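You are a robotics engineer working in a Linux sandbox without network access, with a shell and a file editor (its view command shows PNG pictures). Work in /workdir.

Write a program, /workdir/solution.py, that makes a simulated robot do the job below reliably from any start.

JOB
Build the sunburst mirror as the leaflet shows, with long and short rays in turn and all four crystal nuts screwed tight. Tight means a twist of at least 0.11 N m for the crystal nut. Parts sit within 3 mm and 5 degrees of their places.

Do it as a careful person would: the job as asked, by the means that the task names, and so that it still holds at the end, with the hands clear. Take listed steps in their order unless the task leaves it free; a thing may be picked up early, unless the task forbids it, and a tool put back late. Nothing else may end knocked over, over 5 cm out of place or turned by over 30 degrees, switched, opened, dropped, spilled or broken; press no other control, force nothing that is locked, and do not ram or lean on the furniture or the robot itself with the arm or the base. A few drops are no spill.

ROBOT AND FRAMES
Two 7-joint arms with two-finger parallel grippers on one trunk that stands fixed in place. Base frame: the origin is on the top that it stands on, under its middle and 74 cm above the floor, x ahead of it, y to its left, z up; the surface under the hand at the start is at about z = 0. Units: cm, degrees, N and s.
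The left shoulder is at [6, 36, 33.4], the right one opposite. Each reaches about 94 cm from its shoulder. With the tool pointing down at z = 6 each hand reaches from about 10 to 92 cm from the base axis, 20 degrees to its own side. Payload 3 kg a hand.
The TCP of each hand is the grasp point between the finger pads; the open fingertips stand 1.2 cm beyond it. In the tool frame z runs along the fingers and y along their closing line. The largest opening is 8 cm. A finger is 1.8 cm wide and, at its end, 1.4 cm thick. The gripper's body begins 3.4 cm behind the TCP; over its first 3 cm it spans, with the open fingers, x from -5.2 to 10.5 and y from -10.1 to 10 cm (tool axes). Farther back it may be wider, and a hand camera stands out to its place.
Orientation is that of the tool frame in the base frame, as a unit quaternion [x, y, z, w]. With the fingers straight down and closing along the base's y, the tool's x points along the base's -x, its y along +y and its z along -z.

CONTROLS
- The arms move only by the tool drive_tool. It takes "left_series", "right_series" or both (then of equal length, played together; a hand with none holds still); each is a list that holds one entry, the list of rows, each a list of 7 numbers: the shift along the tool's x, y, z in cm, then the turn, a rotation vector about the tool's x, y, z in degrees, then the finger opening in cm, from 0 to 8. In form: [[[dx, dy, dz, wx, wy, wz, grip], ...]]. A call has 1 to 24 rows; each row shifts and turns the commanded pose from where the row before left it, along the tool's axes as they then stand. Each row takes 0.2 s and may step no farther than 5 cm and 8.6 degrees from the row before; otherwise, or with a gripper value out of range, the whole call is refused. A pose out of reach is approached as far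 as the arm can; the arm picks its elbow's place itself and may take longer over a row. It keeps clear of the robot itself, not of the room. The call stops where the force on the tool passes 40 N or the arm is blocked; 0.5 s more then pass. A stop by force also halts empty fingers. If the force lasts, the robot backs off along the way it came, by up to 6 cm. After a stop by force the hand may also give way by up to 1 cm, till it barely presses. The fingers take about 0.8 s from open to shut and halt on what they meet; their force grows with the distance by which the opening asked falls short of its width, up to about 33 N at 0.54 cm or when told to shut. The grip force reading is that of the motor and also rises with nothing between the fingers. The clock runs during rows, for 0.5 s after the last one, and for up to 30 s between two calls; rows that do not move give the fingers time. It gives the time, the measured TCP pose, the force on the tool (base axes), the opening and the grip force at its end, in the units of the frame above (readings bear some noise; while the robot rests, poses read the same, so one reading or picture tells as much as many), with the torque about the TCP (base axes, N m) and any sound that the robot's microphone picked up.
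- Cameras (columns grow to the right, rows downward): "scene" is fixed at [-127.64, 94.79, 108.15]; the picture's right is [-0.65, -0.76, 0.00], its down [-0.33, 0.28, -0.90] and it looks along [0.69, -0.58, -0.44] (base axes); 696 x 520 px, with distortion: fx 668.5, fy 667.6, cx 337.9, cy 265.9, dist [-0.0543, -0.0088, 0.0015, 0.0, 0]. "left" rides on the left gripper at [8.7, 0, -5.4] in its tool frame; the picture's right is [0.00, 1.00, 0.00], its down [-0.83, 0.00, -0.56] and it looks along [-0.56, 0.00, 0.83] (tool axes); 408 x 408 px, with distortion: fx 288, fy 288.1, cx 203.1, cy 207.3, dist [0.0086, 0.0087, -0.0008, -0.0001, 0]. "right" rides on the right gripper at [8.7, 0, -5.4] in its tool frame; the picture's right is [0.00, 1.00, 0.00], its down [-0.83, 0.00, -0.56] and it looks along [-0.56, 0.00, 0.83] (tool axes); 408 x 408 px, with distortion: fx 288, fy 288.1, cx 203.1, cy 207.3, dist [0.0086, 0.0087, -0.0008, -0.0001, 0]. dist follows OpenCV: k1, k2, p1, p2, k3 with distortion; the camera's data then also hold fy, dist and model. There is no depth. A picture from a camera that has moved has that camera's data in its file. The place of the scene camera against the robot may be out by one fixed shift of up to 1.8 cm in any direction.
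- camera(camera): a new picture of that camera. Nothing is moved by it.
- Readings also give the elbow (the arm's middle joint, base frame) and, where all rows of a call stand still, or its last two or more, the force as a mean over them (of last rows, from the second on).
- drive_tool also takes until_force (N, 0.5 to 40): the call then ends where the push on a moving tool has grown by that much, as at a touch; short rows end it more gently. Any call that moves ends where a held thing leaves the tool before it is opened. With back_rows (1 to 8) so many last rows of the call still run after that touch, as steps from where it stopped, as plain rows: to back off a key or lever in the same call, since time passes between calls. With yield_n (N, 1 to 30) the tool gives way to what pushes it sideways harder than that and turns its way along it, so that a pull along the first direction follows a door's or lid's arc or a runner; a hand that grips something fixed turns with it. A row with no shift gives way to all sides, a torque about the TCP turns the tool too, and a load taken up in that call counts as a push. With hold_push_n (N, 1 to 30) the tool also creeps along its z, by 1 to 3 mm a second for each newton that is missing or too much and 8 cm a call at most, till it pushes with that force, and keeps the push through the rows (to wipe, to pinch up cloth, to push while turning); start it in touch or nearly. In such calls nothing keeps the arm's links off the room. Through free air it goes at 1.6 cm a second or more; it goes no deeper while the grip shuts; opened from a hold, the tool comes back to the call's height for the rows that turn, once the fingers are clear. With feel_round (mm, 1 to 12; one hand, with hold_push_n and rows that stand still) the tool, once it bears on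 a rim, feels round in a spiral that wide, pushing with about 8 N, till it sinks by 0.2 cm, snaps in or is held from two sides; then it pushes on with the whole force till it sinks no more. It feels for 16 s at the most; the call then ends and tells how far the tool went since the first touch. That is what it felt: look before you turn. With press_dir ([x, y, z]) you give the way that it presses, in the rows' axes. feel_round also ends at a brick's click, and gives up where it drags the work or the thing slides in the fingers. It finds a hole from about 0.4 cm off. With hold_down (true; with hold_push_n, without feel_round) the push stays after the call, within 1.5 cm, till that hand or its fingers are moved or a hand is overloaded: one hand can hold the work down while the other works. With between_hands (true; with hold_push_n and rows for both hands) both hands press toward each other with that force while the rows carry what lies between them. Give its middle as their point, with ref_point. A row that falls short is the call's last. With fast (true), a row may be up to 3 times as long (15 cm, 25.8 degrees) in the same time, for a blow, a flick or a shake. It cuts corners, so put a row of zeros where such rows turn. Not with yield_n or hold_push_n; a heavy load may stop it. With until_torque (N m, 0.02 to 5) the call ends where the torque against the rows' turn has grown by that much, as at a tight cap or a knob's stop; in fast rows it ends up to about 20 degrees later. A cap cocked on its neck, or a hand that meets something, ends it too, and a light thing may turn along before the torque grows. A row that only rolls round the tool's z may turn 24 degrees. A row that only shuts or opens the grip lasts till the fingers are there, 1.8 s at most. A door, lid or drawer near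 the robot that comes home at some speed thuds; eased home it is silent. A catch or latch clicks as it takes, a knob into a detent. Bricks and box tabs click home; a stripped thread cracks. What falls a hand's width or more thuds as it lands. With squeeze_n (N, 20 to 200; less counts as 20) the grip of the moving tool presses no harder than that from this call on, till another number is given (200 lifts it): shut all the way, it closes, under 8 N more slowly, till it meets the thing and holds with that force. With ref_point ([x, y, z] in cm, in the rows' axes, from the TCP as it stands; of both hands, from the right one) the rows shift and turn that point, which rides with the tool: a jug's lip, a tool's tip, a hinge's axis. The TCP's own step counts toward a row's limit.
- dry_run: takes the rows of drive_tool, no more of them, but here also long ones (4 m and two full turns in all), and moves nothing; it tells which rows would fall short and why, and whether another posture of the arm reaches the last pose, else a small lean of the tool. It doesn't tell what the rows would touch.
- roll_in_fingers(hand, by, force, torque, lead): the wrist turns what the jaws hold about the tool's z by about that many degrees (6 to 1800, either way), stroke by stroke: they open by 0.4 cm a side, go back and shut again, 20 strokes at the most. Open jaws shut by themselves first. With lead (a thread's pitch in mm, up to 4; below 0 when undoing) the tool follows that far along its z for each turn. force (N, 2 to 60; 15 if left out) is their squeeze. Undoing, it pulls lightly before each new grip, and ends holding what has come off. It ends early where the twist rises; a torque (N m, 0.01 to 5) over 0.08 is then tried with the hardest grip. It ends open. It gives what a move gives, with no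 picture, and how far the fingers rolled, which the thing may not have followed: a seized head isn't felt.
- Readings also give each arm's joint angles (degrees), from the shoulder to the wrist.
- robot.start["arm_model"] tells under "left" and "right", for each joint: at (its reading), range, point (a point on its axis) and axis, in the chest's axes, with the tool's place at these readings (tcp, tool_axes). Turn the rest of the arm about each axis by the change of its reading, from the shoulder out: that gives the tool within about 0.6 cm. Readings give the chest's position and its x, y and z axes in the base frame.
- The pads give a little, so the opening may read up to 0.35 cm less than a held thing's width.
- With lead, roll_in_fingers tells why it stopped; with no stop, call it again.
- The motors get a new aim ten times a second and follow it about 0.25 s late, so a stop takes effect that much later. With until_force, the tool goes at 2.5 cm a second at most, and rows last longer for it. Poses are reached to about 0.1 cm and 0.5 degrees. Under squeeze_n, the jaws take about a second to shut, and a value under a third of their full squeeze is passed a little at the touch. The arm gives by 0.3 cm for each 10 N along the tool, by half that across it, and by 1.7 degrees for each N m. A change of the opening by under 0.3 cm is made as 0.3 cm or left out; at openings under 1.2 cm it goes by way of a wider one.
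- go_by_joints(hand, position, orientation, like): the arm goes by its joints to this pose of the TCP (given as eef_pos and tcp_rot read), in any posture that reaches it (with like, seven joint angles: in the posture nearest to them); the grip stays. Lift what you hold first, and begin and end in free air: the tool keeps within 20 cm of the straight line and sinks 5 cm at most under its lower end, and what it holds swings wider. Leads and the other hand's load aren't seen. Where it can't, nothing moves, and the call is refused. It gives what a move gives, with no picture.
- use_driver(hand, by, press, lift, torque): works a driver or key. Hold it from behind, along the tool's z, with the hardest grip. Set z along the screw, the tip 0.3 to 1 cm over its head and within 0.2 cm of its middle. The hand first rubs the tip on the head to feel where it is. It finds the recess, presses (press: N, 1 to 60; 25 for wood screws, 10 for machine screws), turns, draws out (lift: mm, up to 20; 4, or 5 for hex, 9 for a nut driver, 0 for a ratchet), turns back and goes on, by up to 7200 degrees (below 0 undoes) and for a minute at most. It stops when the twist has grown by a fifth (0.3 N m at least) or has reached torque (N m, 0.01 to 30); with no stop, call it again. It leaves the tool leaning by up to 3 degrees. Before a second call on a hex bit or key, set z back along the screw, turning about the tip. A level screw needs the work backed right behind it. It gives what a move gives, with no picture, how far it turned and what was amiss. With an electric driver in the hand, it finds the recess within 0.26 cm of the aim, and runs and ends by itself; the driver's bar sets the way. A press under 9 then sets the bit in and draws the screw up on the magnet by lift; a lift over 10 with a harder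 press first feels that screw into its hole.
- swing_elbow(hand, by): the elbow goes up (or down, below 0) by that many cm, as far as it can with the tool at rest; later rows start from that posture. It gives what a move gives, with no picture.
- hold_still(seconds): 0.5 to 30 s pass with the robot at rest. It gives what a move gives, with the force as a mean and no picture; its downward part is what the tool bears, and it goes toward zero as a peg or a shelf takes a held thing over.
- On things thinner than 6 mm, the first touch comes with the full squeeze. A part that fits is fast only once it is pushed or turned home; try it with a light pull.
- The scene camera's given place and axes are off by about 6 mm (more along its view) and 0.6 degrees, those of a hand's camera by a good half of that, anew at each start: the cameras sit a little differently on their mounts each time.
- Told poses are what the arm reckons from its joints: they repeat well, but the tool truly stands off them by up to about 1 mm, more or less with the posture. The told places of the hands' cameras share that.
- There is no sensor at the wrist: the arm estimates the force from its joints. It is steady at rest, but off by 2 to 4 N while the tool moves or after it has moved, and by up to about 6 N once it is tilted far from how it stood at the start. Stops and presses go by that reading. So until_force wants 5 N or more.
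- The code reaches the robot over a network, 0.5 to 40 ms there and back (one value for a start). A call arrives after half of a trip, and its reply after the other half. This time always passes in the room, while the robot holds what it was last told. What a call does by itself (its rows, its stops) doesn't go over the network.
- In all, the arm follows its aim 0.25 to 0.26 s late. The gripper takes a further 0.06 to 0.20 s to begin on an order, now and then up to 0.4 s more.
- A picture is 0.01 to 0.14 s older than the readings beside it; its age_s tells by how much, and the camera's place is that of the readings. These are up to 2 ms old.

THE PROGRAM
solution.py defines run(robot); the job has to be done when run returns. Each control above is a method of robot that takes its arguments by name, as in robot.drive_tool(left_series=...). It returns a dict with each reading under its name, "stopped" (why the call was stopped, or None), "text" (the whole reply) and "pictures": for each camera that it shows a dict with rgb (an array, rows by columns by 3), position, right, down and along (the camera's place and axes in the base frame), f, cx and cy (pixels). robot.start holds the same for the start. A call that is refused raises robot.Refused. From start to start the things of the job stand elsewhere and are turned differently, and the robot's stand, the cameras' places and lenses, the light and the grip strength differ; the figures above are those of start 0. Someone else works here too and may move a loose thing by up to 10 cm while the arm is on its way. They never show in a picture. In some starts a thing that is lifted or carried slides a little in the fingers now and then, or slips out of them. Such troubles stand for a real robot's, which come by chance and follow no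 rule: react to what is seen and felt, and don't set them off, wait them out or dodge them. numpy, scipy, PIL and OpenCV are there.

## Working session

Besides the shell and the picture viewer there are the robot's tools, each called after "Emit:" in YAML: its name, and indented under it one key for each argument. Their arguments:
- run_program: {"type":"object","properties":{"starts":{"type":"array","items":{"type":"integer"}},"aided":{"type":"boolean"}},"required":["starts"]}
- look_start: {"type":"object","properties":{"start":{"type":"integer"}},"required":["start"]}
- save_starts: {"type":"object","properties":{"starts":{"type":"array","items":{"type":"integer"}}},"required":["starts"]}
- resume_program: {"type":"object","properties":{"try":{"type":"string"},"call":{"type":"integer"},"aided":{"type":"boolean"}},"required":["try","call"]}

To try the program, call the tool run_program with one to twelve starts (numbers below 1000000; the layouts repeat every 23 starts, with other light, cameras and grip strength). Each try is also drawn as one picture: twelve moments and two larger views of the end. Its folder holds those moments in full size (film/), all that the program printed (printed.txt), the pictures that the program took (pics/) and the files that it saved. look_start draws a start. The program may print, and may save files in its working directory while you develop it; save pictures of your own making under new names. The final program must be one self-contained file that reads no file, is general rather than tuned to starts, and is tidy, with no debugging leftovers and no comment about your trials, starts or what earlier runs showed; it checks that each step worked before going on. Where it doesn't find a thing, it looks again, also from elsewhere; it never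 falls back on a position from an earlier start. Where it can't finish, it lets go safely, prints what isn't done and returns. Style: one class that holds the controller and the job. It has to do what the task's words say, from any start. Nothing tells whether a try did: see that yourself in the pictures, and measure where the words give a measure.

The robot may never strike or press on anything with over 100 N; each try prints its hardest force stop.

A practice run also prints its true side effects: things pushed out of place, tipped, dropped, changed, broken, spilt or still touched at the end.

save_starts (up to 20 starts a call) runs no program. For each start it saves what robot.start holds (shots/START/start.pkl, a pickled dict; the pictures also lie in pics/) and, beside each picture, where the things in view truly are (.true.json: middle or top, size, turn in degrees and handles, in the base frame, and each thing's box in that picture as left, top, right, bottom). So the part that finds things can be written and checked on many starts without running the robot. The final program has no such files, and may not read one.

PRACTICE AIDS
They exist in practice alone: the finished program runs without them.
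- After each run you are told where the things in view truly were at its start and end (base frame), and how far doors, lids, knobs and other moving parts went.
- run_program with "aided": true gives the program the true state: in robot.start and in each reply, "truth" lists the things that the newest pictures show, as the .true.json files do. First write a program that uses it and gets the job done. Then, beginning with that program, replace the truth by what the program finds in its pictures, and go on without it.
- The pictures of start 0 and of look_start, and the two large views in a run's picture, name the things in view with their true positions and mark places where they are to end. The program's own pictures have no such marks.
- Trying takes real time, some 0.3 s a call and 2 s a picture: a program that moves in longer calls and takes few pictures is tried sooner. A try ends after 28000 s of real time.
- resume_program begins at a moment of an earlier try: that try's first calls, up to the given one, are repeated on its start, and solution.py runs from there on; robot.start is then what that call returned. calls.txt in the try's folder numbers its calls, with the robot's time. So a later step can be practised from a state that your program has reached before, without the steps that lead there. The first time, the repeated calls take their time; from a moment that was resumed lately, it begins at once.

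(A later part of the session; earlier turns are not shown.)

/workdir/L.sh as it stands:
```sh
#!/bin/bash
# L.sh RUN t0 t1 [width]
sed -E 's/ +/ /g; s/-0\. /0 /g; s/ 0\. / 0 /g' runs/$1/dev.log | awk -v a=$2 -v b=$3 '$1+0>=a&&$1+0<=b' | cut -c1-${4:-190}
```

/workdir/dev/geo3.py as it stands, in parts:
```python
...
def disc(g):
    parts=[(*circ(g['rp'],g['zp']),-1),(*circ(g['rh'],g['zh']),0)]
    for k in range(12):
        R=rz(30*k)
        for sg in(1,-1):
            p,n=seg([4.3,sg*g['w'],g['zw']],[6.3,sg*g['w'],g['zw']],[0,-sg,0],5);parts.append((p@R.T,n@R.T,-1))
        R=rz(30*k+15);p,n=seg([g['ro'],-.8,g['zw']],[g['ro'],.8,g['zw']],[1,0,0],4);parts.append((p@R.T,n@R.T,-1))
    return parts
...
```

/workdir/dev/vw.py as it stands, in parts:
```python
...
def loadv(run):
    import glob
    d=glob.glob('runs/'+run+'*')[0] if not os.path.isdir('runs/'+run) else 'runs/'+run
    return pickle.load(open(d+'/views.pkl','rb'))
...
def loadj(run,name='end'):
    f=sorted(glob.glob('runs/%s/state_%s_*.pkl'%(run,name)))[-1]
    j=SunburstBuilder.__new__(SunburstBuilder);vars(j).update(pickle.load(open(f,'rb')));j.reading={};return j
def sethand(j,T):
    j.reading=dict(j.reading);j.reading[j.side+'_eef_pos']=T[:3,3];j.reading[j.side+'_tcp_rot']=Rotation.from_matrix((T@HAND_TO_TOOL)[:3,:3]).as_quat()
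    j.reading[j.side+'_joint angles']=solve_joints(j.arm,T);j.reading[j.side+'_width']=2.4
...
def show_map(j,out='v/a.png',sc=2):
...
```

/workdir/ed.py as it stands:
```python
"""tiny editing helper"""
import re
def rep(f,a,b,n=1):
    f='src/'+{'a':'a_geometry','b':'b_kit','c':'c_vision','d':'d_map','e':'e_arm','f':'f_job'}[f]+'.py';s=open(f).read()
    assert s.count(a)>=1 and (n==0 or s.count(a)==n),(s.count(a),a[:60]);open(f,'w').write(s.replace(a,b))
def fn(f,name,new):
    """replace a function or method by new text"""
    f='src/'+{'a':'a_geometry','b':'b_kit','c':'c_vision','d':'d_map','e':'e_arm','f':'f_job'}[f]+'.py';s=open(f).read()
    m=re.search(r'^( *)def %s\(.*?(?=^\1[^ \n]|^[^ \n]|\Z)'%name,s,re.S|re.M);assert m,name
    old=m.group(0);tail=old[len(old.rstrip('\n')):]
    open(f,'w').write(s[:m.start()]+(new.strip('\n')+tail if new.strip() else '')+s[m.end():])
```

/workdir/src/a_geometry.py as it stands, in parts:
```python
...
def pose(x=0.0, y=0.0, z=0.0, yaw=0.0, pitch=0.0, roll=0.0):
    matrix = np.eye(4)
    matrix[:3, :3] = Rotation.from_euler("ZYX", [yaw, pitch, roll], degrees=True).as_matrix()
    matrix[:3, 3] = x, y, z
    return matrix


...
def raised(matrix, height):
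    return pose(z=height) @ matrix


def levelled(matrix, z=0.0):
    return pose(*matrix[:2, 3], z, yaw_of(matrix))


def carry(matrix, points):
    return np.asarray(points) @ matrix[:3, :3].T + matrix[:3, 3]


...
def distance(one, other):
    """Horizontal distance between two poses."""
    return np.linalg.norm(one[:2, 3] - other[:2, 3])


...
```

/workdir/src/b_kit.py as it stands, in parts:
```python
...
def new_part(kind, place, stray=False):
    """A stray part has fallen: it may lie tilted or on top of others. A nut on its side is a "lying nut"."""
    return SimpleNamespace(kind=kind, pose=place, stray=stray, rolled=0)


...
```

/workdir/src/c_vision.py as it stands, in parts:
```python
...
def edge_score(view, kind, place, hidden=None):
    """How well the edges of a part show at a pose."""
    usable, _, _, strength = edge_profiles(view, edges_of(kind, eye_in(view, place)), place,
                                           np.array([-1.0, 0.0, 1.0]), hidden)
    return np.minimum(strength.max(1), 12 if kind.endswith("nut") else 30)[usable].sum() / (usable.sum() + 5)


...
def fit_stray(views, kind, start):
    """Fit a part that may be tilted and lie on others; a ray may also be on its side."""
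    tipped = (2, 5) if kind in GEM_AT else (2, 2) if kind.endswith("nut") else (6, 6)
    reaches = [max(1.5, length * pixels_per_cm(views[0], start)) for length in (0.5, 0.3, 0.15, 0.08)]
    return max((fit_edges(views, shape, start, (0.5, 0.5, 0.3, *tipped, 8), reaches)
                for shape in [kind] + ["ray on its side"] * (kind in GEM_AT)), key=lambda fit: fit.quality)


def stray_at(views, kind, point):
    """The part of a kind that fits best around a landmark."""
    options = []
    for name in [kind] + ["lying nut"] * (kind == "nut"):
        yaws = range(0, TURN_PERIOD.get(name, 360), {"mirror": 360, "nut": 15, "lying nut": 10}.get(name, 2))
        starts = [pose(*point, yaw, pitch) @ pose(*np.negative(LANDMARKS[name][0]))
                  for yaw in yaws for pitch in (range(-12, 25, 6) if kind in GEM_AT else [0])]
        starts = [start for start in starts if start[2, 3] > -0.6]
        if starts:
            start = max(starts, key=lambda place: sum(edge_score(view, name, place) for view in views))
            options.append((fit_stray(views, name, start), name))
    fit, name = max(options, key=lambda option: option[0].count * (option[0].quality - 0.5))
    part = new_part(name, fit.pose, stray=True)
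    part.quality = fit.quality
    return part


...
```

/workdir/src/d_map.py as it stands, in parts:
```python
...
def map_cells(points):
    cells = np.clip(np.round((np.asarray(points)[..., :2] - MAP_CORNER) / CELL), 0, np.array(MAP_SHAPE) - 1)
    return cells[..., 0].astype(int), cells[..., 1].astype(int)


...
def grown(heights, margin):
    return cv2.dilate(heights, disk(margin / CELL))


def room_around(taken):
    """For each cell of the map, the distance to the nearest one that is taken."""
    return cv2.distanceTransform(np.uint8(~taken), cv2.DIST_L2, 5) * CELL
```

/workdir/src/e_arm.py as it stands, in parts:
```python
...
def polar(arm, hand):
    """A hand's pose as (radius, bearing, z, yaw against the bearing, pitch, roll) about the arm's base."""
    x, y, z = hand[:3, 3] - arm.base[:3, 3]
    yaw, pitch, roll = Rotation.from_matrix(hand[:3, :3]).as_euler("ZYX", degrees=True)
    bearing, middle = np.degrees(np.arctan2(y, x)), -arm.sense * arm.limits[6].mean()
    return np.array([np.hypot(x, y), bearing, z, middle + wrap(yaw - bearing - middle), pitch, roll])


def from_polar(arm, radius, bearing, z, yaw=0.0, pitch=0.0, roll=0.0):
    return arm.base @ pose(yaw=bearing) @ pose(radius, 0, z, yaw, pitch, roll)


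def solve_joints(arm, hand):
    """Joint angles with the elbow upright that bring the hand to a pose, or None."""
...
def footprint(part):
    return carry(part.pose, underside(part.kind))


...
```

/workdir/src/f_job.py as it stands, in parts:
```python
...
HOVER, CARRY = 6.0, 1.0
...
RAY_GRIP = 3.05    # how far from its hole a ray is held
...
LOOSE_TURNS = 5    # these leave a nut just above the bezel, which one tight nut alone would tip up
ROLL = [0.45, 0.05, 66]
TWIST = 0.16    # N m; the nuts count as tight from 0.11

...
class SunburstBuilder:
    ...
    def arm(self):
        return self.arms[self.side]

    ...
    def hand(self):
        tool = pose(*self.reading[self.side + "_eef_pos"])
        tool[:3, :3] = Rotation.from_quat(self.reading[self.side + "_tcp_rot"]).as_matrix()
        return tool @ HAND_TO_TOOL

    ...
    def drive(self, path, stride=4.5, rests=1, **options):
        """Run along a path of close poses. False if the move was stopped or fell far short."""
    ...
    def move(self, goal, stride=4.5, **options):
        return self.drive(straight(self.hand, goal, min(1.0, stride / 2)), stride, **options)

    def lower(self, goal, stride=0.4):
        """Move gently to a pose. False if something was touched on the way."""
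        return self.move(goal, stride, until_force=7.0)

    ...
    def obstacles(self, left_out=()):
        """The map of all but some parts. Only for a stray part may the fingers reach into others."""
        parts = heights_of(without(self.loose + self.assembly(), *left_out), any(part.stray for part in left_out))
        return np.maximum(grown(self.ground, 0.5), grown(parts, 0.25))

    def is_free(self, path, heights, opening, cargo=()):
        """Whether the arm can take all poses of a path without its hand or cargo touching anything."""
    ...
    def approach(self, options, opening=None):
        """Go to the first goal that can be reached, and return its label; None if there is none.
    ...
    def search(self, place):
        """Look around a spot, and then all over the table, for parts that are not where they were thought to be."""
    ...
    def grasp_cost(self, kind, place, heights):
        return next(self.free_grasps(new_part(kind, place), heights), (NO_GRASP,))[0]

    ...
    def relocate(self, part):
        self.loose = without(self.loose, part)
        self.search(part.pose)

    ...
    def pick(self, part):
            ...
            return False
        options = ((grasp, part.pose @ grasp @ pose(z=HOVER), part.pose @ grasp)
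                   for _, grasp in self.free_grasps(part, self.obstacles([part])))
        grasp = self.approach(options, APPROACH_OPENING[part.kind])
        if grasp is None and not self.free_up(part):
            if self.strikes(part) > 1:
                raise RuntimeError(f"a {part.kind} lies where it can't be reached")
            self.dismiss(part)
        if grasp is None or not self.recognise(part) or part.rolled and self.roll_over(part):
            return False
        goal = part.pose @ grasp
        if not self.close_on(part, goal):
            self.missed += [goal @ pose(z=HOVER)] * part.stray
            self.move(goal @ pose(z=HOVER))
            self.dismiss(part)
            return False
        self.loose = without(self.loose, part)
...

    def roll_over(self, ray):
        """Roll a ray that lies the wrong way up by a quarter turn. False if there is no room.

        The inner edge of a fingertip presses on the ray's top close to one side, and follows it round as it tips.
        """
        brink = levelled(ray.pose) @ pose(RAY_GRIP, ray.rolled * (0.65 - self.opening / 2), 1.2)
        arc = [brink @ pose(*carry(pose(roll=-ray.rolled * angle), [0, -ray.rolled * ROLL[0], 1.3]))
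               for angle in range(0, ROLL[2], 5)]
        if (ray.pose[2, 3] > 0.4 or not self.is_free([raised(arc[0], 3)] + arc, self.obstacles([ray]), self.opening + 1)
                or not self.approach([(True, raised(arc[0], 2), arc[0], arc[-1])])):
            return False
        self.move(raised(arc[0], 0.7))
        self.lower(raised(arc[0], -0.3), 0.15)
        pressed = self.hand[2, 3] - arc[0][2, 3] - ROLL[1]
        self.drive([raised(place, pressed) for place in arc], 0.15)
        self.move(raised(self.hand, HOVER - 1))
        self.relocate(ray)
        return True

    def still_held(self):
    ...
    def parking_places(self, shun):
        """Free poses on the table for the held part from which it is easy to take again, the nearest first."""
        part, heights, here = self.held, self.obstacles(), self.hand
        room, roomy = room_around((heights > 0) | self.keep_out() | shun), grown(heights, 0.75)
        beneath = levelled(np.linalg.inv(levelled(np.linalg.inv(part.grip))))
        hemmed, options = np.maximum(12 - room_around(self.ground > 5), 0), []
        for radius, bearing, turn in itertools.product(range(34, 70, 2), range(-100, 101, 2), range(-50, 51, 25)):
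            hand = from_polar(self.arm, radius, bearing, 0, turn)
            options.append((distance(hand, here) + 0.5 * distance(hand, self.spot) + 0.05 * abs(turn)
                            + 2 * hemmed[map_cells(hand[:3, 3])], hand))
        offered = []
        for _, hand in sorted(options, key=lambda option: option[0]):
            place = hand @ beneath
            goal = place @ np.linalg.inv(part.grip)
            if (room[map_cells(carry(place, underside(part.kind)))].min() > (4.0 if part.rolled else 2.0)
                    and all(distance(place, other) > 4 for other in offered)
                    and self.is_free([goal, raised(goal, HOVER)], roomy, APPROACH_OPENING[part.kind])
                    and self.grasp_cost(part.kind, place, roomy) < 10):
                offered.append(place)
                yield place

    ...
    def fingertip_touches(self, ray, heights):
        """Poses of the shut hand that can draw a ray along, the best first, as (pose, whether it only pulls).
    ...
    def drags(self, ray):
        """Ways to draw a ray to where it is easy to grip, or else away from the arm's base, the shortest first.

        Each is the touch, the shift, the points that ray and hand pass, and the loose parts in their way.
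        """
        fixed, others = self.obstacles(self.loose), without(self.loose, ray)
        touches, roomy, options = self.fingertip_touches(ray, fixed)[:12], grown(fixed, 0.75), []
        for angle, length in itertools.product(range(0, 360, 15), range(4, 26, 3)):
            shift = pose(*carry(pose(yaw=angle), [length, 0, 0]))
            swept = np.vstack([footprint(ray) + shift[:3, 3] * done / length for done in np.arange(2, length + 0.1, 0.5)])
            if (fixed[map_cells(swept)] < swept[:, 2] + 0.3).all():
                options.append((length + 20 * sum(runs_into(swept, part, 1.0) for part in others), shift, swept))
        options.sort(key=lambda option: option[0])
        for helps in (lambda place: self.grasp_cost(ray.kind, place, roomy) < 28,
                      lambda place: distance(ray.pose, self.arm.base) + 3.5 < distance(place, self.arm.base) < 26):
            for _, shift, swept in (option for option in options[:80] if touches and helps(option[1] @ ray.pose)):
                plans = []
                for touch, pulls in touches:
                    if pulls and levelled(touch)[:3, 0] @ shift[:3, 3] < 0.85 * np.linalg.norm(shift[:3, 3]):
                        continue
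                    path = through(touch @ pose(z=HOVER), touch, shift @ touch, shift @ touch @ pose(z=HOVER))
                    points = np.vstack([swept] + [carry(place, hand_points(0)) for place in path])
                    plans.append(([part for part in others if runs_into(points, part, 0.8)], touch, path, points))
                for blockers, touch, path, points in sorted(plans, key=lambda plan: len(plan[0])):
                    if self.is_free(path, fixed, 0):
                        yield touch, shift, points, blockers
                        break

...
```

Emit:
run_program:
  starts: [101,107,110]

```text
start 101: the program ran to its end; ended at 439 s after 294 calls; force stops 3, the hardest at 40 N; side effects: none; picture: runs/023_start101/film.png
truly, at the start (base frame, cm): backing disc middle [25.0, -33.0, 1.7], turned -74.0 degrees; long gold ray middle [17.5, -11.2, 0.6], turned 76.0 degrees; short silver ray middle [23.2, -8.2, 0.6], turned 89.0 degrees; long gold ray middle [26.6, -11.9, 0.6], turned 88.0 degrees; short silver ray middle [30.3, -13.5, 0.6], turned 93.0 degrees; long gold ray middle [36.1, -4.2, 0.6], turned 97.0 degrees; short silver ray middle [41.0, -12.8, 0.6], turned 85.0 degrees; long gold ray middle [12.6, -56.5, 0.6], turned -53.0 degrees; short silver ray middle [21.2, -55.9, 0.6], turned -85.0 degrees; long gold ray middle [27.3, -60.9, 0.6], turned -90.0 degrees; short silver ray middle [30.9, -52.0, 0.6], turned -92.0 degrees; long gold ray middle [36.6, -53.9, 0.6], turned -100.0 degrees; short silver ray middle [41.8, -55.4, 0.6], turned -94.0 degrees; gold-rimmed mirror middle [38.2, -74.1, 0.8], turned -89.0 degrees; copper bezel middle [19.4, 10.8, 0.8], turned -81.0 degrees; crystal nut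 middle [16.1, -71.7, 1.6], turned -111.0 degrees
truly, at the end (base frame, cm): backing disc middle [25.0, -33.0, 1.7], turned -74.0 degrees; long gold ray middle [17.5, -11.2, 0.6], turned 76.0 degrees; short silver ray middle [27.2, 0.6, 0.7], turned 31.0 degrees; long gold ray middle [26.6, -11.9, 0.6], turned 88.0 degrees; short silver ray middle [30.3, -13.5, 0.6], turned 93.0 degrees; long gold ray middle [38.8, -1.5, 0.7], turned 46.0 degrees; short silver ray middle [41.0, -12.8, 0.6], turned 85.0 degrees; long gold ray middle [12.6, -56.5, 0.6], turned -53.0 degrees; long gold ray middle [36.6, -53.9, 0.6], turned -100.0 degrees; short silver ray middle [41.8, -55.4, 0.6], turned -94.0 degrees; copper bezel middle [19.4, 10.8, 0.8], turned -81.0 degrees; crystal nut middle [16.1, -71.7, 1.6], turned -111.0 degrees; crystal nut middle [8.1, -73.4, 1.6], turned -121.0 degrees; white pearl drop middle [21.0, 33.7, 3.5], turned -90.0 degrees; copper stem middle [37.5, 35.5, 6.3], turned -90.0 degrees; pink pearl drop middle [21.0, 37.3, 3.5], turned -90.0 degrees
t 439.3 fitted 0 cpu 38

start 107: the program ran to its end; ended at 453 s after 293 calls; force stops 0; side effects: none; picture: runs/023_start107/film.png
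truly, at the start (base frame, cm): backing disc middle [25.6, -33.6, 1.7], turned -109.0 degrees; long gold ray middle [9.2, -10.8, 0.6], turned 84.0 degrees; short silver ray middle [31.6, -12.8, 0.6], turned 89.0 degrees; long gold ray middle [36.2, -8.4, 0.6], turned 90.0 degrees; short silver ray middle [40.1, -4.3, 0.6], turned 95.0 degrees; long gold ray middle [6.6, -52.1, 0.6], turned -69.0 degrees; short silver ray middle [16.5, -59.8, 0.6], turned -83.0 degrees; long gold ray middle [28.0, -56.4, 0.6], turned -101.0 degrees; short silver ray middle [33.7, -53.3, 0.6], turned -92.0 degrees; long gold ray middle [37.4, -58.8, 0.6], turned -87.0 degrees; short silver ray middle [41.5, -44.8, 0.6], turned -93.0 degrees; gold-rimmed mirror middle [40.9, -74.6, 0.8], turned -95.0 degrees; copper bezel middle [25.0, 11.8, 0.8], turned -80.0 degrees; crystal nut middle [6.1, -67.1, 1.6], turned -56.0 degrees; crystal nut middle [23.8, -66.0, 1.6], turned -81.0 degrees; crystal nut middle [24.9, -70.5, 1.6], turned -108.0 degrees
truly, at the end (base frame, cm): backing disc middle [25.6, -33.6, 1.7], turned -109.0 degrees; long gold ray middle [9.2, -10.8, 0.6], turned 84.0 degrees; short silver ray middle [45.9, -0.3, 0.7], turned 95.0 degrees; long gold ray middle [19.7, -7.3, 0.6], turned 90.0 degrees; short silver ray middle [31.6, -12.8, 0.6], turned 89.0 degrees; long gold ray middle [35.0, 4.3, 0.6], turned 52.0 degrees; short silver ray middle [40.1, -4.3, 0.6], turned 95.0 degrees; long gold ray middle [6.6, -52.1, 0.6], turned -69.0 degrees; short silver ray middle [16.5, -59.8, 0.6], turned -83.0 degrees; long gold ray middle [28.0, -56.4, 0.6], turned -101.0 degrees; short silver ray middle [33.7, -53.3, 0.6], turned -92.0 degrees; long gold ray middle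 [37.4, -58.8, 0.6], turned -87.0 degrees; short silver ray middle [41.5, -44.8, 0.6], turned -93.0 degrees; gold-rimmed mirror middle [40.9, -74.6, 0.8], turned -95.0 degrees; copper bezel middle [25.0, 11.8, 0.8], turned -80.0 degrees; crystal nut middle [6.1, -67.1, 1.6], turned -56.0 degrees
t 453.3 fitted 0 cpu 36

start 110: the program ran to its end; ended at 455 s after 295 calls; force stops 1, the hardest at 40 N; side effects: none; picture: runs/023_start110/film.png
truly, at the start (base frame, cm): backing disc middle [30.7, -34.2, 1.7], turned -63.0 degrees; long gold ray middle [16.1, -10.0, 0.6], turned 70.0 degrees; short silver ray middle [10.5, -16.5, 0.6], turned 93.0 degrees; long gold ray middle [27.7, -7.4, 0.6], turned 85.0 degrees; short silver ray middle [33.4, -12.4, 0.6], turned 89.0 degrees; long gold ray middle [37.2, -9.2, 0.6], turned 87.0 degrees; short silver ray middle [42.0, -10.6, 0.6], turned 77.0 degrees; long gold ray middle [14.8, -60.8, 0.6], turned -124.0 degrees; short silver ray middle [22.2, -56.7, 0.6], turned -89.0 degrees; long gold ray middle [28.7, -62.0, 0.6], turned -90.0 degrees; short silver ray middle [32.2, -56.9, 0.6], turned -90.0 degrees; long gold ray middle [36.5, -56.1, 0.6], turned -102.0 degrees; short silver ray middle [44.8, -57.6, 0.6], turned -62.0 degrees; gold-rimmed mirror middle [42.1, -75.2, 0.8], turned -88.0 degrees; copper bezel middle [40.9, 8.9, 0.8], turned -75.0 degrees; crystal nut middle [21.7, -64.4, 1.6], turned -111.0 degrees
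truly, at the end (base frame, cm): backing disc middle [30.7, -34.2, 1.7], turned -63.0 degrees; long gold ray middle [16.1, -10.0, 0.6], turned 70.0 degrees; short silver ray middle [10.5, -16.5, 0.6], turned 93.0 degrees; long gold ray middle [14.8, -60.8, 0.6], turned -124.0 degrees; short silver ray middle [22.2, -56.7, 0.6], turned -89.0 degrees; long gold ray middle [28.7, -62.0, 0.6], turned -90.0 degrees; short silver ray middle [32.2, -56.9, 0.6], turned -90.0 degrees; long gold ray middle [36.5, -56.1, 0.6], turned -102.0 degrees; short silver ray middle [45.6, -59.5, 0.6], turned -30.0 degrees; gold-rimmed mirror middle [42.1, -75.2, 0.8], turned -88.0 degrees; crystal nut middle [21.7, -64.4, 1.6], turned -111.0 degrees; crystal nut middle [33.4, -70.9, 1.6], turned -117.0 degrees; crystal nut middle [37.0, -65.2, 1.6], turned -98.0 degrees; crystal nut middle [19.6, -74.6, 1.6], turned -74.0 degrees; sunburst leaflet middle [59.0, -28.1, 13.3], turned -83.0 degrees
t 455.1 fitted 0 cpu 36
```

```bash
cd /workdir && cat > /tmp/t.py <<'E'
import re,collections
res=collections.defaultdict(list)
for s in (101,107,110):
    prev=None;lim=''
    for l in open('runs/023_start%d/dev.log'%s):
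        if 'passed its limit' in l: lim='F'
        if ' pick ' in l: prev=None
        m=re.search(r'STATE v(\d+) q([\d.]+) hole([\d.]+) (-?\d) moved (\S+) (\S+) next (\(.*\)) (-?\d)',l)
        if m:
            st='U' if m[4]=='0' else 'D' if float(m[3])>.9 else 'S'
            if prev: res[prev[1]].append('%s>%s%s(%.1f)'%(prev[0],st,lim,abs(float(m[5]))))
            prev=(st,m[7]);lim=''
for k in sorted(res): print(k,' '.join(res[k]))
E
python /tmp/t.py; grep -h -B2 "passed its limit" runs/023_start101/dev.log | sed -E 's/ +/ /g' | cut -c1-170
```

```text
(0.2, 6.0, 86) U>S(0.6) S>D(0.4) U>SF(0.7) U>S(0.7) S>U(0.4) D>S(0.7) S>U(0.5) S>U(0.5) U>S(0.7) U>S(0.8) U>S(0.7) S>U(0.5)
(0.25, 0.15, 86) D>U(0.3) S>D(0.5) U>S(0.6) S>U(0.7) U>S(0.9) U>S(0.4) U>S(0.9) S>U(0.7) S>U(0.6) U>S(0.7) U>S(0.8) S>U(0.6)
(0.25, 0.25, 86) S>D(0.5) U>S(0.4) S>U(0.5) U>S(0.9) U>S(0.3) S>U(0.5) S>U(0.5) S>U(0.5) S>U(0.4) U>S(0.7) S>U(0.6) S>U(0.5)
(0.35, 0.15, 86) S>U(0.5) D>S(0.9) U>S(0.8) S>U(0.7) U>S(0.9) S>U(0.2) S>U(0.7) U>S(0.8) S>U(0.5) S>U(0.5) S>U(0.6) U>S(0.6)
(0.35, 0.25, 86) U>U(0.5) U>S(0.7) U>S(0.8) S>U(0.4) U>S(0.7) S>D(0.3) U>S(0.7) U>S(0.9) S>U(0.4) S>U(0.4) U>S(0.8) U>U(0.2)
(0.35, 6.0, 86) D>SF(0.7) S>D(0.2) U>S(0.8) S>U(0.5) U>U(0.3) U>S(0.7) U>S(0.8) S>U(0.3) S>U(0.4) U>U(0.2) U>S(0.7) S>U(0.5)
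(0.45, 0.25, 86) D>S(0.7) U>S(0.4) U>S(0.7) S>U(0.6) S>U(0.3) S>U(0.3) U>S(0.6) U>S(0.3) U>S(0.7) U>S(0.6) S>U(0.5) U>S(1.2)
(0.5, 6.0, 86) S>D(0.1) S>U(0.3) S>UF(0.5) S>U(0.5) U>S(0.8) S>U(0.2) S>U(0.7) U>S(0.8) U>SF(0.8) U>S(1.0) U>S(1.3) U>S(0.7)
 126.6 .84 drive 3 (37.83,-4.38,2.96 y45.9 t0.3) w2.41 F [0.3, 0.7, -1.1] T -0.08 q [ 23 -5 145 10 -9] 
 128.1 .85 drive 5 (37.87,-4.34,2.44 y46.1 t0.4) w2.41 F [0.8, -1.6, 6.0] T 0.01 q [ 24 -4 144 11 -9] 
 131.3 .86 drive 18 (36.88,-3.53,1.27 y45.5 t0.0) w2.41 F [0.2, -0.8, 1.2] T -0.05 q [ 26 -5 144 11 -7] stopped in row 14 (right hand): the force on the tool passed its l
--
 320.9 .208 drive 3 (26.56,-0.97,3.05 y34.6 t0.2) w2.41 F [-0.2, -0.2, 0.8] T -0.06 q [ 19 -1 153 4 22] 
 322.4 .209 drive 5 (26.59,-0.88,2.43 y34.6 t0.2) w2.40 F [-0.7, 0.3, 4.2] T -0.06 q [ 20 -1 152 4 22] 
 325.2 .210 drive 18 (25.93,-0.22,1.26 y34.6 t0.2) w2.41 F [-0.4, -0.5, 2.2] T -0.03 q [ 23 -1 151 4 23] stopped in row 12 (right hand): the force on the tool passed its 
--
 328.3 .214 drive 3 (25.23,1.10,2.99 y34.6 t0.4) w2.41 F [-1.6, 0.6, -1.9] T 0.01 q [ 20 -2 150 3 26] 
 329.8 .215 drive 5 (25.27,1.16,2.68 y34.4 t0.6) w2.42 F [-1.2, -0.6, 6.0] T 0.03 q [ 21 -2 150 2 27] 
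 333.5 .216 drive 19 (25.94,-0.23,1.29 y34.4 t0.4) w2.41 F [1.1, 2.3, 0.2] T -0.11 q [ 23 -1 151 3 24] stopped in row 16 (right hand): the force on the tool passed its li
```

```bash
cd /workdir && export OMP_NUM_THREADS=1 OPENBLAS_NUM_THREADS=1 && cat > /tmp/e.py <<'E'
import sys;sys.path.insert(0,'.')
from ed import *
fn('f','roll_over','''    def roll_over(self, ray):
        """Roll a ray that lies the wrong way up by a quarter turn. False if there is no room.

        The inner edge of a fingertip presses on the ray's top close to one side, and follows it round as it tips.
        """
        pivot = levelled(ray.pose) @ pose(2.0, ray.rolled * (0.65 - self.opening / 2), 1.2)
        arc = [pivot @ pose(*carry(pose(roll=-ray.rolled * angle), [0, -ray.rolled * 0.3, 1.3]))
               for angle in range(0, 90, 5)]
        if (ray.pose[2, 3] > 0.4 or not self.is_free([raised(arc[0], 3)] + arc, self.obstacles([ray]), self.opening + 1)
                or not self.approach([(True, raised(arc[0], 2), arc[0], arc[-1])])):
            return False
        self.move(raised(arc[0], 0.5))
        self.lower(raised(arc[0], -0.3), 0.1)
        pressed = self.hand[2, 3] - arc[0][2, 3] - 0.16
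        self.drive([raised(place, pressed) for place in arc], 0.15)
        self.move(raised(self.hand, HOVER - 1))
        self.relocate(ray)
        return True
''')
rep('f','ROLL = [0.45, 0.05, 66]\n','')
rep('f','grown(heights, 0.75)\n        beneath','grown(heights, 3.0 if part.rolled else 0.75)\n        beneath')
rep('f','.min() > (4.0 if part.rolled else 2.0)','.min() > 2.0')
E
python /tmp/e.py; cat dev/stray.py; sed -n '/^LANDMARKS/,/^def find_landmarks/p' src/c_vision.py
```

```text
"""stray.py RUN:i,j,k:kind ... : run the stray finder on saved views"""
__name__='x'
exec(open('dev/vw.py').read())
ims=[]
for a in sys.argv[1:]:
    r,idx,kind=a.split(':');V=loadv(r);kind=kind.replace('_',' ')
    if idx[0]=='t': i=next(k for k,d in enumerate(V) if d['time']>float(idx[1:]));idx=[i,i+1,i+2]
    else: idx=list(map(int,idx.split(',')))
    vs=[mk(V[i]) for i in idx];e=V[idx[0]];v=vs[0]
    for p in e['fitted']: p.pose=e['disc']@p.seat
    mid=pose(*(v.camera[:3,3]+v.camera[:3,2]*(-v.camera[2,3]/v.camera[2,2]))[:2])
    t=time.time();pts=find_landmarks(vs,kind,mid,e['fitted']+e['loose']);t1=time.time()-t
    parts=[stray_at(vs,kind,p) for p in pts[:3]]
    print(a,idx,'%.1fs %.1fs'%(t1,time.time()-t),len(pts))
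    for p,q in zip(pts,parts): print('   ',p.round(1),q.kind,P(q.pose),'q%.2f'%q.quality, [roll_of(w,q) for w in vs] if kind in GEM_AT else '')
    best=max(parts,key=lambda p:p.quality) if parts else None
    ims.append(draw(v,[(best.kind,best.pose)] if best else [],2,False))
n=len(ims);mont(ims,'v/a.png',2 if n<=4 else 3,.75 if n<=4 else .6)
LANDMARKS = {"mirror": ((0, 0, FLANGE_TOP), FLANGE_RADIUS), "bezel": ((0, 0, WALL_TOP), WALL_OUTER),
             "nut": ((0, 0, NUT_MIDDLE), NUT_FLAT), "lying nut": ((0, 0, NUT_FLAT), NUT_FLAT),
             **{kind: ((gem, 0, 0.7), 0.75) for kind, gem in GEM_AT.items()}}


def roundness(view, grid, radius, cell, hidden):
    """For each cell of a grid, how well the picture's edges follow a circle around it."""
    pixels = project(view, grid)
    down, across = np.gradient(sample(view.image, pixels), axis=(0, 1))
    edges = ((down + 1j * across) ** 2).sum(2) * (sample(view.clear & ~hidden, pixels) > 0.99) * in_frame(view, pixels, 3)
    edges /= abs(edges) + 8
    kernel, bearing = ring_kernel(radius - 0.15, radius + 0.15, cell)
    return weighted(edges.real, kernel * np.cos(2 * bearing)) + weighted(edges.imag, kernel * np.sin(2 * bearing))


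def find_landmarks(views, kind, middle, others):
```

```bash
cd /workdir && export OMP_NUM_THREADS=1 OPENBLAS_NUM_THREADS=1 && sed -i 's/for p in pts\[:3\]\]/for p in pts[:12]]/' dev/stray.py && python dev/stray.py 021_start110:121,122,123:nut 021_start110:124,125,126:nut 021_start110:t1012:nut 021_start110:t1104:nut | cut -c1-110; sed -n '/^def peaks/,/^def [a-z_]*(/p' src/c_vision.py | head -12
```

```text
021_start110:121,122,123:nut [121, 122, 123] 1.1s 3.3s 30
    [32.8  7.8  3.5] lying nut (32.64,7.67,2.14 y19.2 t0.7) q0.86 
    [38.5 21.7  1.1] lying nut (38.60,21.52,-0.08 y69.2 t0.2) q0.42 
    [30.1 30.4  1.1] lying nut (30.12,30.55,0.05 y118.5 t0.2) q0.47 
    [31.   6.9  2.8] nut (30.85,7.06,0.80 y0.3 t0.5) q0.57 
    [42.8 15.4  1.1] lying nut (42.53,15.31,0.00 y41.7 t0.1) q0.59 
    [38.4 14.7  1.8] lying nut (38.28,14.90,0.71 y105.8 t0.1) q0.49 
    [31.1 19.2  1.1] lying nut (31.26,18.97,-0.07 y91.6 t0.1) q0.57 
    [41.6 11.4  1.1] lying nut (41.77,11.43,0.12 y-48.9 t0.1) q0.62 
    [37.8 33.9  1.1] lying nut (37.66,33.96,-0.11 y-125.9 t0.3) q0.65 
    [48.6 10.3  1.1] lying nut (48.61,10.58,0.11 y8.4 t0.1) q0.55 
    [36.4 15.2  1.8] nut (36.33,14.95,-0.23 y0.0 t0.7) q0.43 
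    [34.8 15.9  1.1] lying nut (34.85,15.87,0.05 y16.0 t0.3) q0.57 
021_start110:124,125,126:nut [124, 125, 126] 1.0s 3.3s 30
    [32.8  7.8  3.2] lying nut (32.66,7.69,2.12 y20.7 t1.1) q0.86 
    [31.2 19.3  1.1] lying nut (31.21,19.00,-0.07 y92.6 t0.4) q0.52 
    [38.4 21.4  1.1] lying nut (38.12,21.47,-0.06 y68.8 t0.2) q0.52 
    [31.2  6.9  1.8] nut (31.11,6.85,-0.38 y16.6 t0.5) q0.53 
    [38.3 14.5  1.8] lying nut (38.09,14.55,0.39 y141.3 t0.2) q0.60 
    [33.3  1.4  2.5] lying nut (33.25,1.36,1.27 y7.0 t0.2) q0.62 
    [48.2  9.9  1.8] nut (48.08,9.83,-0.28 y17.4 t0.9) q0.49 
    [42.7 15.3  1.1] lying nut (42.58,15.37,0.08 y43.0 t0.2) q0.60 
    [34.7 15.8  1.4] lying nut (34.88,15.88,0.25 y1.8 t0.2) q0.60 
    [41.4 11.4  1.8] lying nut (41.51,11.55,0.60 y104.1 t0.2) q0.59 
    [36.6  6.9  1.4] lying nut (36.53,6.96,0.18 y110.5 t0.3) q0.49 
    [36.6 15.1  1.4] lying nut (36.61,15.02,0.39 y98.7 t0.0) q0.49 
021_start110:t1012:nut [127, 128, 129] 1.0s 3.3s 30
    [30.2 30.5  1.1] lying nut (30.20,30.32,0.32 y-98.6 t0.2) q0.46 
    [38.5 21.7  1.1] lying nut (38.55,21.62,-0.09 y86.9 t0.3) q0.49 
    [49.  10.2  1.1] lying nut (48.90,10.42,-0.04 y3.1 t0.0) q0.42 
    [43.  15.3  1.1] lying nut (42.84,15.30,-0.08 y35.0 t0.2) q0.54 
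    [41.8 11.2  1.1] lying nut (41.80,11.26,0.06 y31.2 t0.4) q0.59 
    [38.5 14.7  1.8] lying nut (38.21,14.82,0.73 y106.4 t0.2) q0.45 
    [42.2  8.8  1.8] lying nut (42.06,8.90,0.51 y44.8 t0.1) q0.54 
    [31.1 19.2  1.1] lying nut (31.10,19.05,0.08 y93.4 t0.4) q0.61 
    [36.5 15.2  1.4] lying nut (36.49,15.29,0.11 y82.6 t0.3) q0.44 
    [30.5 28.8  3.5] nut (30.47,29.20,1.37 y-3.1 t0.7) q0.64 
    [42.6  6.8  1.4] lying nut (42.49,6.85,0.51 y-78.8 t0.2) q0.53 
    [40.1 12.7  1.8] nut (40.04,12.62,-0.41 y-2.2 t0.7) q0.53 
021_start110:t1104:nut [146, 147, 148] 1.0s 3.2s 30
    [32.7  7.8  3.2] lying nut (32.64,7.68,2.11 y21.9 t1.0) q0.84 
    [38.3 21.4  1.1] lying nut (38.15,21.52,-0.03 y67.0 t0.1) q0.51 
    [31.2 19.2  1.1] lying nut (31.19,18.90,-0.13 y93.7 t0.3) q0.61 
    [38.1 14.4  2.1] lying nut (38.03,14.47,1.05 y137.4 t0.4) q0.55 
    [30.8  7.3  3.2] nut (30.77,7.23,0.96 y-1.1 t0.8) q0.66 
    [36.5 15.2  1.4] lying nut (36.32,15.07,0.34 y109.7 t0.4) q0.49 
    [41.8 11.2  1.1] lying nut (41.84,11.22,-0.24 y-41.3 t0.2) q0.58 
    [48.5 10.3  1.1] lying nut (48.34,10.22,-0.07 y16.5 t0.4) q0.51 
    [42.8 15.4  1.1] lying nut (42.62,15.32,0.21 y39.9 t0.3) q0.62 
    [34.7 15.9  1.1] lying nut (34.89,15.85,0.02 y-1.8 t0.1) q0.52 
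    [40.2 12.4  2.1] lying nut (40.20,12.34,0.83 y71.7 t0.3) q0.64 
    [33.2  1.3  2.5] lying nut (33.16,1.11,1.27 y-95.7 t0.2) q0.63 
def peaks(score, least, apart):
    """Indices of the local maxima of a grid, best first."""
    score, found = score.copy(), []
    while score.max() > least and len(found) < 30:
        row, column = np.unravel_index(score.argmax(), score.shape)
        found.append((row, column))
        score[max(0, row - apart):row + apart + 1, max(0, column - apart):column + apart + 1] = -np.inf
    return found


# Round parts are told by the colours of rings around their middle: (colour,
# inner radius, outer radius, least share). Each list begins with the height.
```

```bash
cd /workdir && ./L.sh 021_start110 1004 1005 170 | sed -E 's/ d \[[^]]*\]//' | cut -c1-100 | head -24
```

```text
1004.6 .557 drive 2 (29.14,15.13,21.89 y25.7 t25.0) w7.97 F [2.1, -2.2, 0.6] T -0.15 q [ 23 26 105 3
1004.6 look v126
1004.6 fit disc q0.95 n187 (33.80,6.89,-0.00 y71.9 t0.0) 
1004.6 take_strays [v124 v125 v126] (32.64,7.67,2.14 y19.1 t0.8)
1004.6 fit nut q0.58 n136 (32.58,7.65,1.11 y13.5 t0.2) 
1004.6 fit lying nut q0.59 n170 (32.64,7.66,2.09 y-1.4 t0.2) 
1004.6 fit lying nut q0.49 n170 (31.28,19.05,-0.09 y90.4 t0.3) 
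1004.6 fit lying nut q0.51 n182 (38.14,21.49,-0.01 y68.1 t0.2) 
1004.6 fit nut q0.50 n136 (31.25,6.81,0.04 y28.7 t0.3) 
1004.6 fit lying nut q0.43 n176 (31.27,6.71,1.03 y-60.8 t0.2) 
1004.6 fit nut q0.52 n159 (38.32,14.40,-0.21 y3.4 t1.4) 
1004.6 fit lying nut q0.62 n168 (38.10,14.39,0.73 y141.4 t0.4) 
1004.6 fit lying nut q0.58 n183 (42.57,15.35,0.06 y43.1 t0.2) 
1004.6 fit nut q0.50 n136 (48.09,9.91,-0.15 y15.0 t0.5) 
1004.6 fit lying nut q0.43 n141 (48.18,9.71,0.78 y-8.5 t0.1) 
1004.6 fit nut q0.57 n150 (33.29,1.36,0.61 y32.2 t0.4) 
1004.6 fit lying nut q0.53 n162 (33.32,1.32,1.82 y-101.1 t0.2) 
1004.6 <pick False cpu4
1004.6 add nut
1004.6 pick lying nut(38.10,14.39,0.73 y141.4 t0.4)
1004.6 turn_to (38.10,14.39,0.73 y141.4 t0.4)
```

```bash
cd /workdir && export OMP_NUM_THREADS=1 OPENBLAS_NUM_THREADS=1 && cat > /tmp/e.py <<'E'
import sys;sys.path.insert(0,'.')
from ed import *
rep('c','''        if starts:
            start = max(starts, key=lambda place: sum(edge_score(view, name, place) for view in views))
            options.append((fit_stray(views, name, start), name))
''','''        starts.sort(key=lambda place: -sum(edge_score(view, name, place) for view in views))
        options += [(fit_stray(views, name, start), name) for start in starts[:4]]
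''')
E
python /tmp/e.py; cat > /tmp/t.py <<'E'
__name__='x';exec(open('dev/vw.py').read())
j=loadj('022_start107');V=loadv('021_start107');e=V[60]
j.loose=e['loose'];j.disc.pose=e['disc'];j.fitted=e['fitted'];j.missed=[];j.held=None
ray=new_part('long ray',pose(44,-34.51,0,-103.3),True);j.loose.append(ray)
sethand(j,from_polar(j.arm,36,0,31,0,27))
fixed=j.obstacles(j.loose);t=j.fingertip_touches(ray,fixed);print(len(t),[(polar(j.arm,a)[3:5].round(),b) for a,b in t[:5]])
print(fixed[map_cells(footprint(ray))]);print(len(list(j.drags(ray))))
show_map(j)
E
python /tmp/t.py
```

```text
5 [(array([ -3., -10.]), False), (array([-21., -20.]), False), (array([-23., -10.]), False), (array([ -5., -10.]), False), (array([-19., -20.]), False)]
[0. 0. 0. 0. 0. 0. 0. 0. 0. 0. 0. 0. 0. 0. 0. 0. 0. 0. 0. 0. 0. 0. 0. 0.]
0
```

View /workdir/v/a.png

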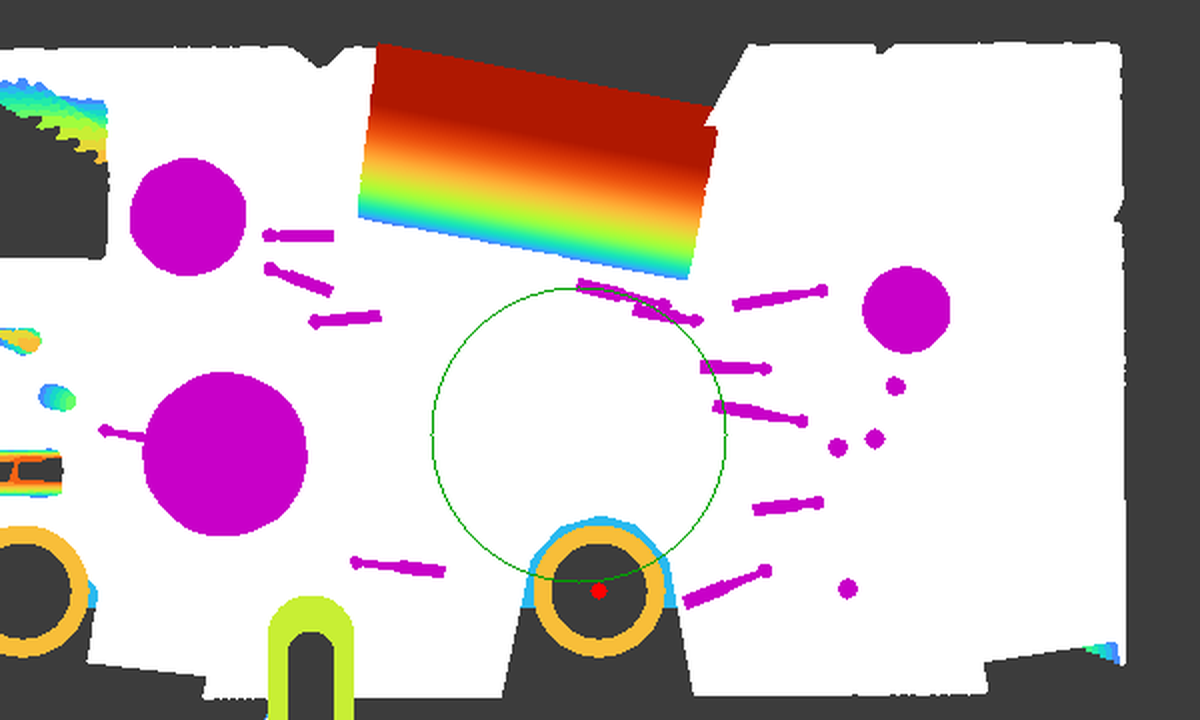

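```bash
cd /workdir && export OMP_NUM_THREADS=1 OPENBLAS_NUM_THREADS=1 && cat > /tmp/e.py <<'E'
import sys;sys.path.insert(0,'.')
from ed import *
rep('f','''or else away from the arm's base, the shortest first.''','''or else out into the open, the shortest first.''')
rep('f','''        for helps in (lambda place: self.grasp_cost(ray.kind, place, roomy) < 28,
                      lambda place: distance(ray.pose, self.arm.base) + 3.5 < distance(place, self.arm.base) < 26):''',
'''        room, middle = room_around(self.ground > 5), [RAY_GRIP, 0, 0]
        for helps in (lambda place: self.grasp_cost(ray.kind, place, roomy) < 28,
                      lambda place: distance(ray.pose, self.arm.base) + 3.5 < distance(place, self.arm.base) < 26,
                      lambda place: room[map_cells(carry(ray.pose, middle))] + 2.5 < room[map_cells(carry(place, middle))] < 14):''')
E
python /tmp/e.py; sed -i '$d' /tmp/t.py; cat >> /tmp/t.py <<'E'
for t,s,p,b in list(j.drags(ray))[:6]: print(polar(j.arm,t).round(),s[:2,3].round(),len(b))
for r in range(26,40,2): print(r,[solve_joints(j.arm,from_polar(j.arm,r,0,z,0,p)) is not None for p in (-20,-10,0) for z in (2.2,8)])
E
python /tmp/t.py
```

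```text
5 [(array([ -3., -10.]), False), (array([-21., -20.]), False), (array([-23., -10.]), False), (array([ -5., -10.]), False), (array([-19., -20.]), False)]
[0. 0. 0. 0. 0. 0. 0. 0. 0. 0. 0. 0. 0. 0. 0. 0. 0. 0. 0. 0. 0. 0. 0. 0.]
0
26 [False, False, False, False, False, False]
28 [False, False, False, False, False, False]
30 [False, False, False, False, True, False]
32 [False, False, False, False, True, True]
34 [False, False, True, False, True, True]
36 [False, False, True, True, True, True]
38 [False, True, True, True, True, True]
```

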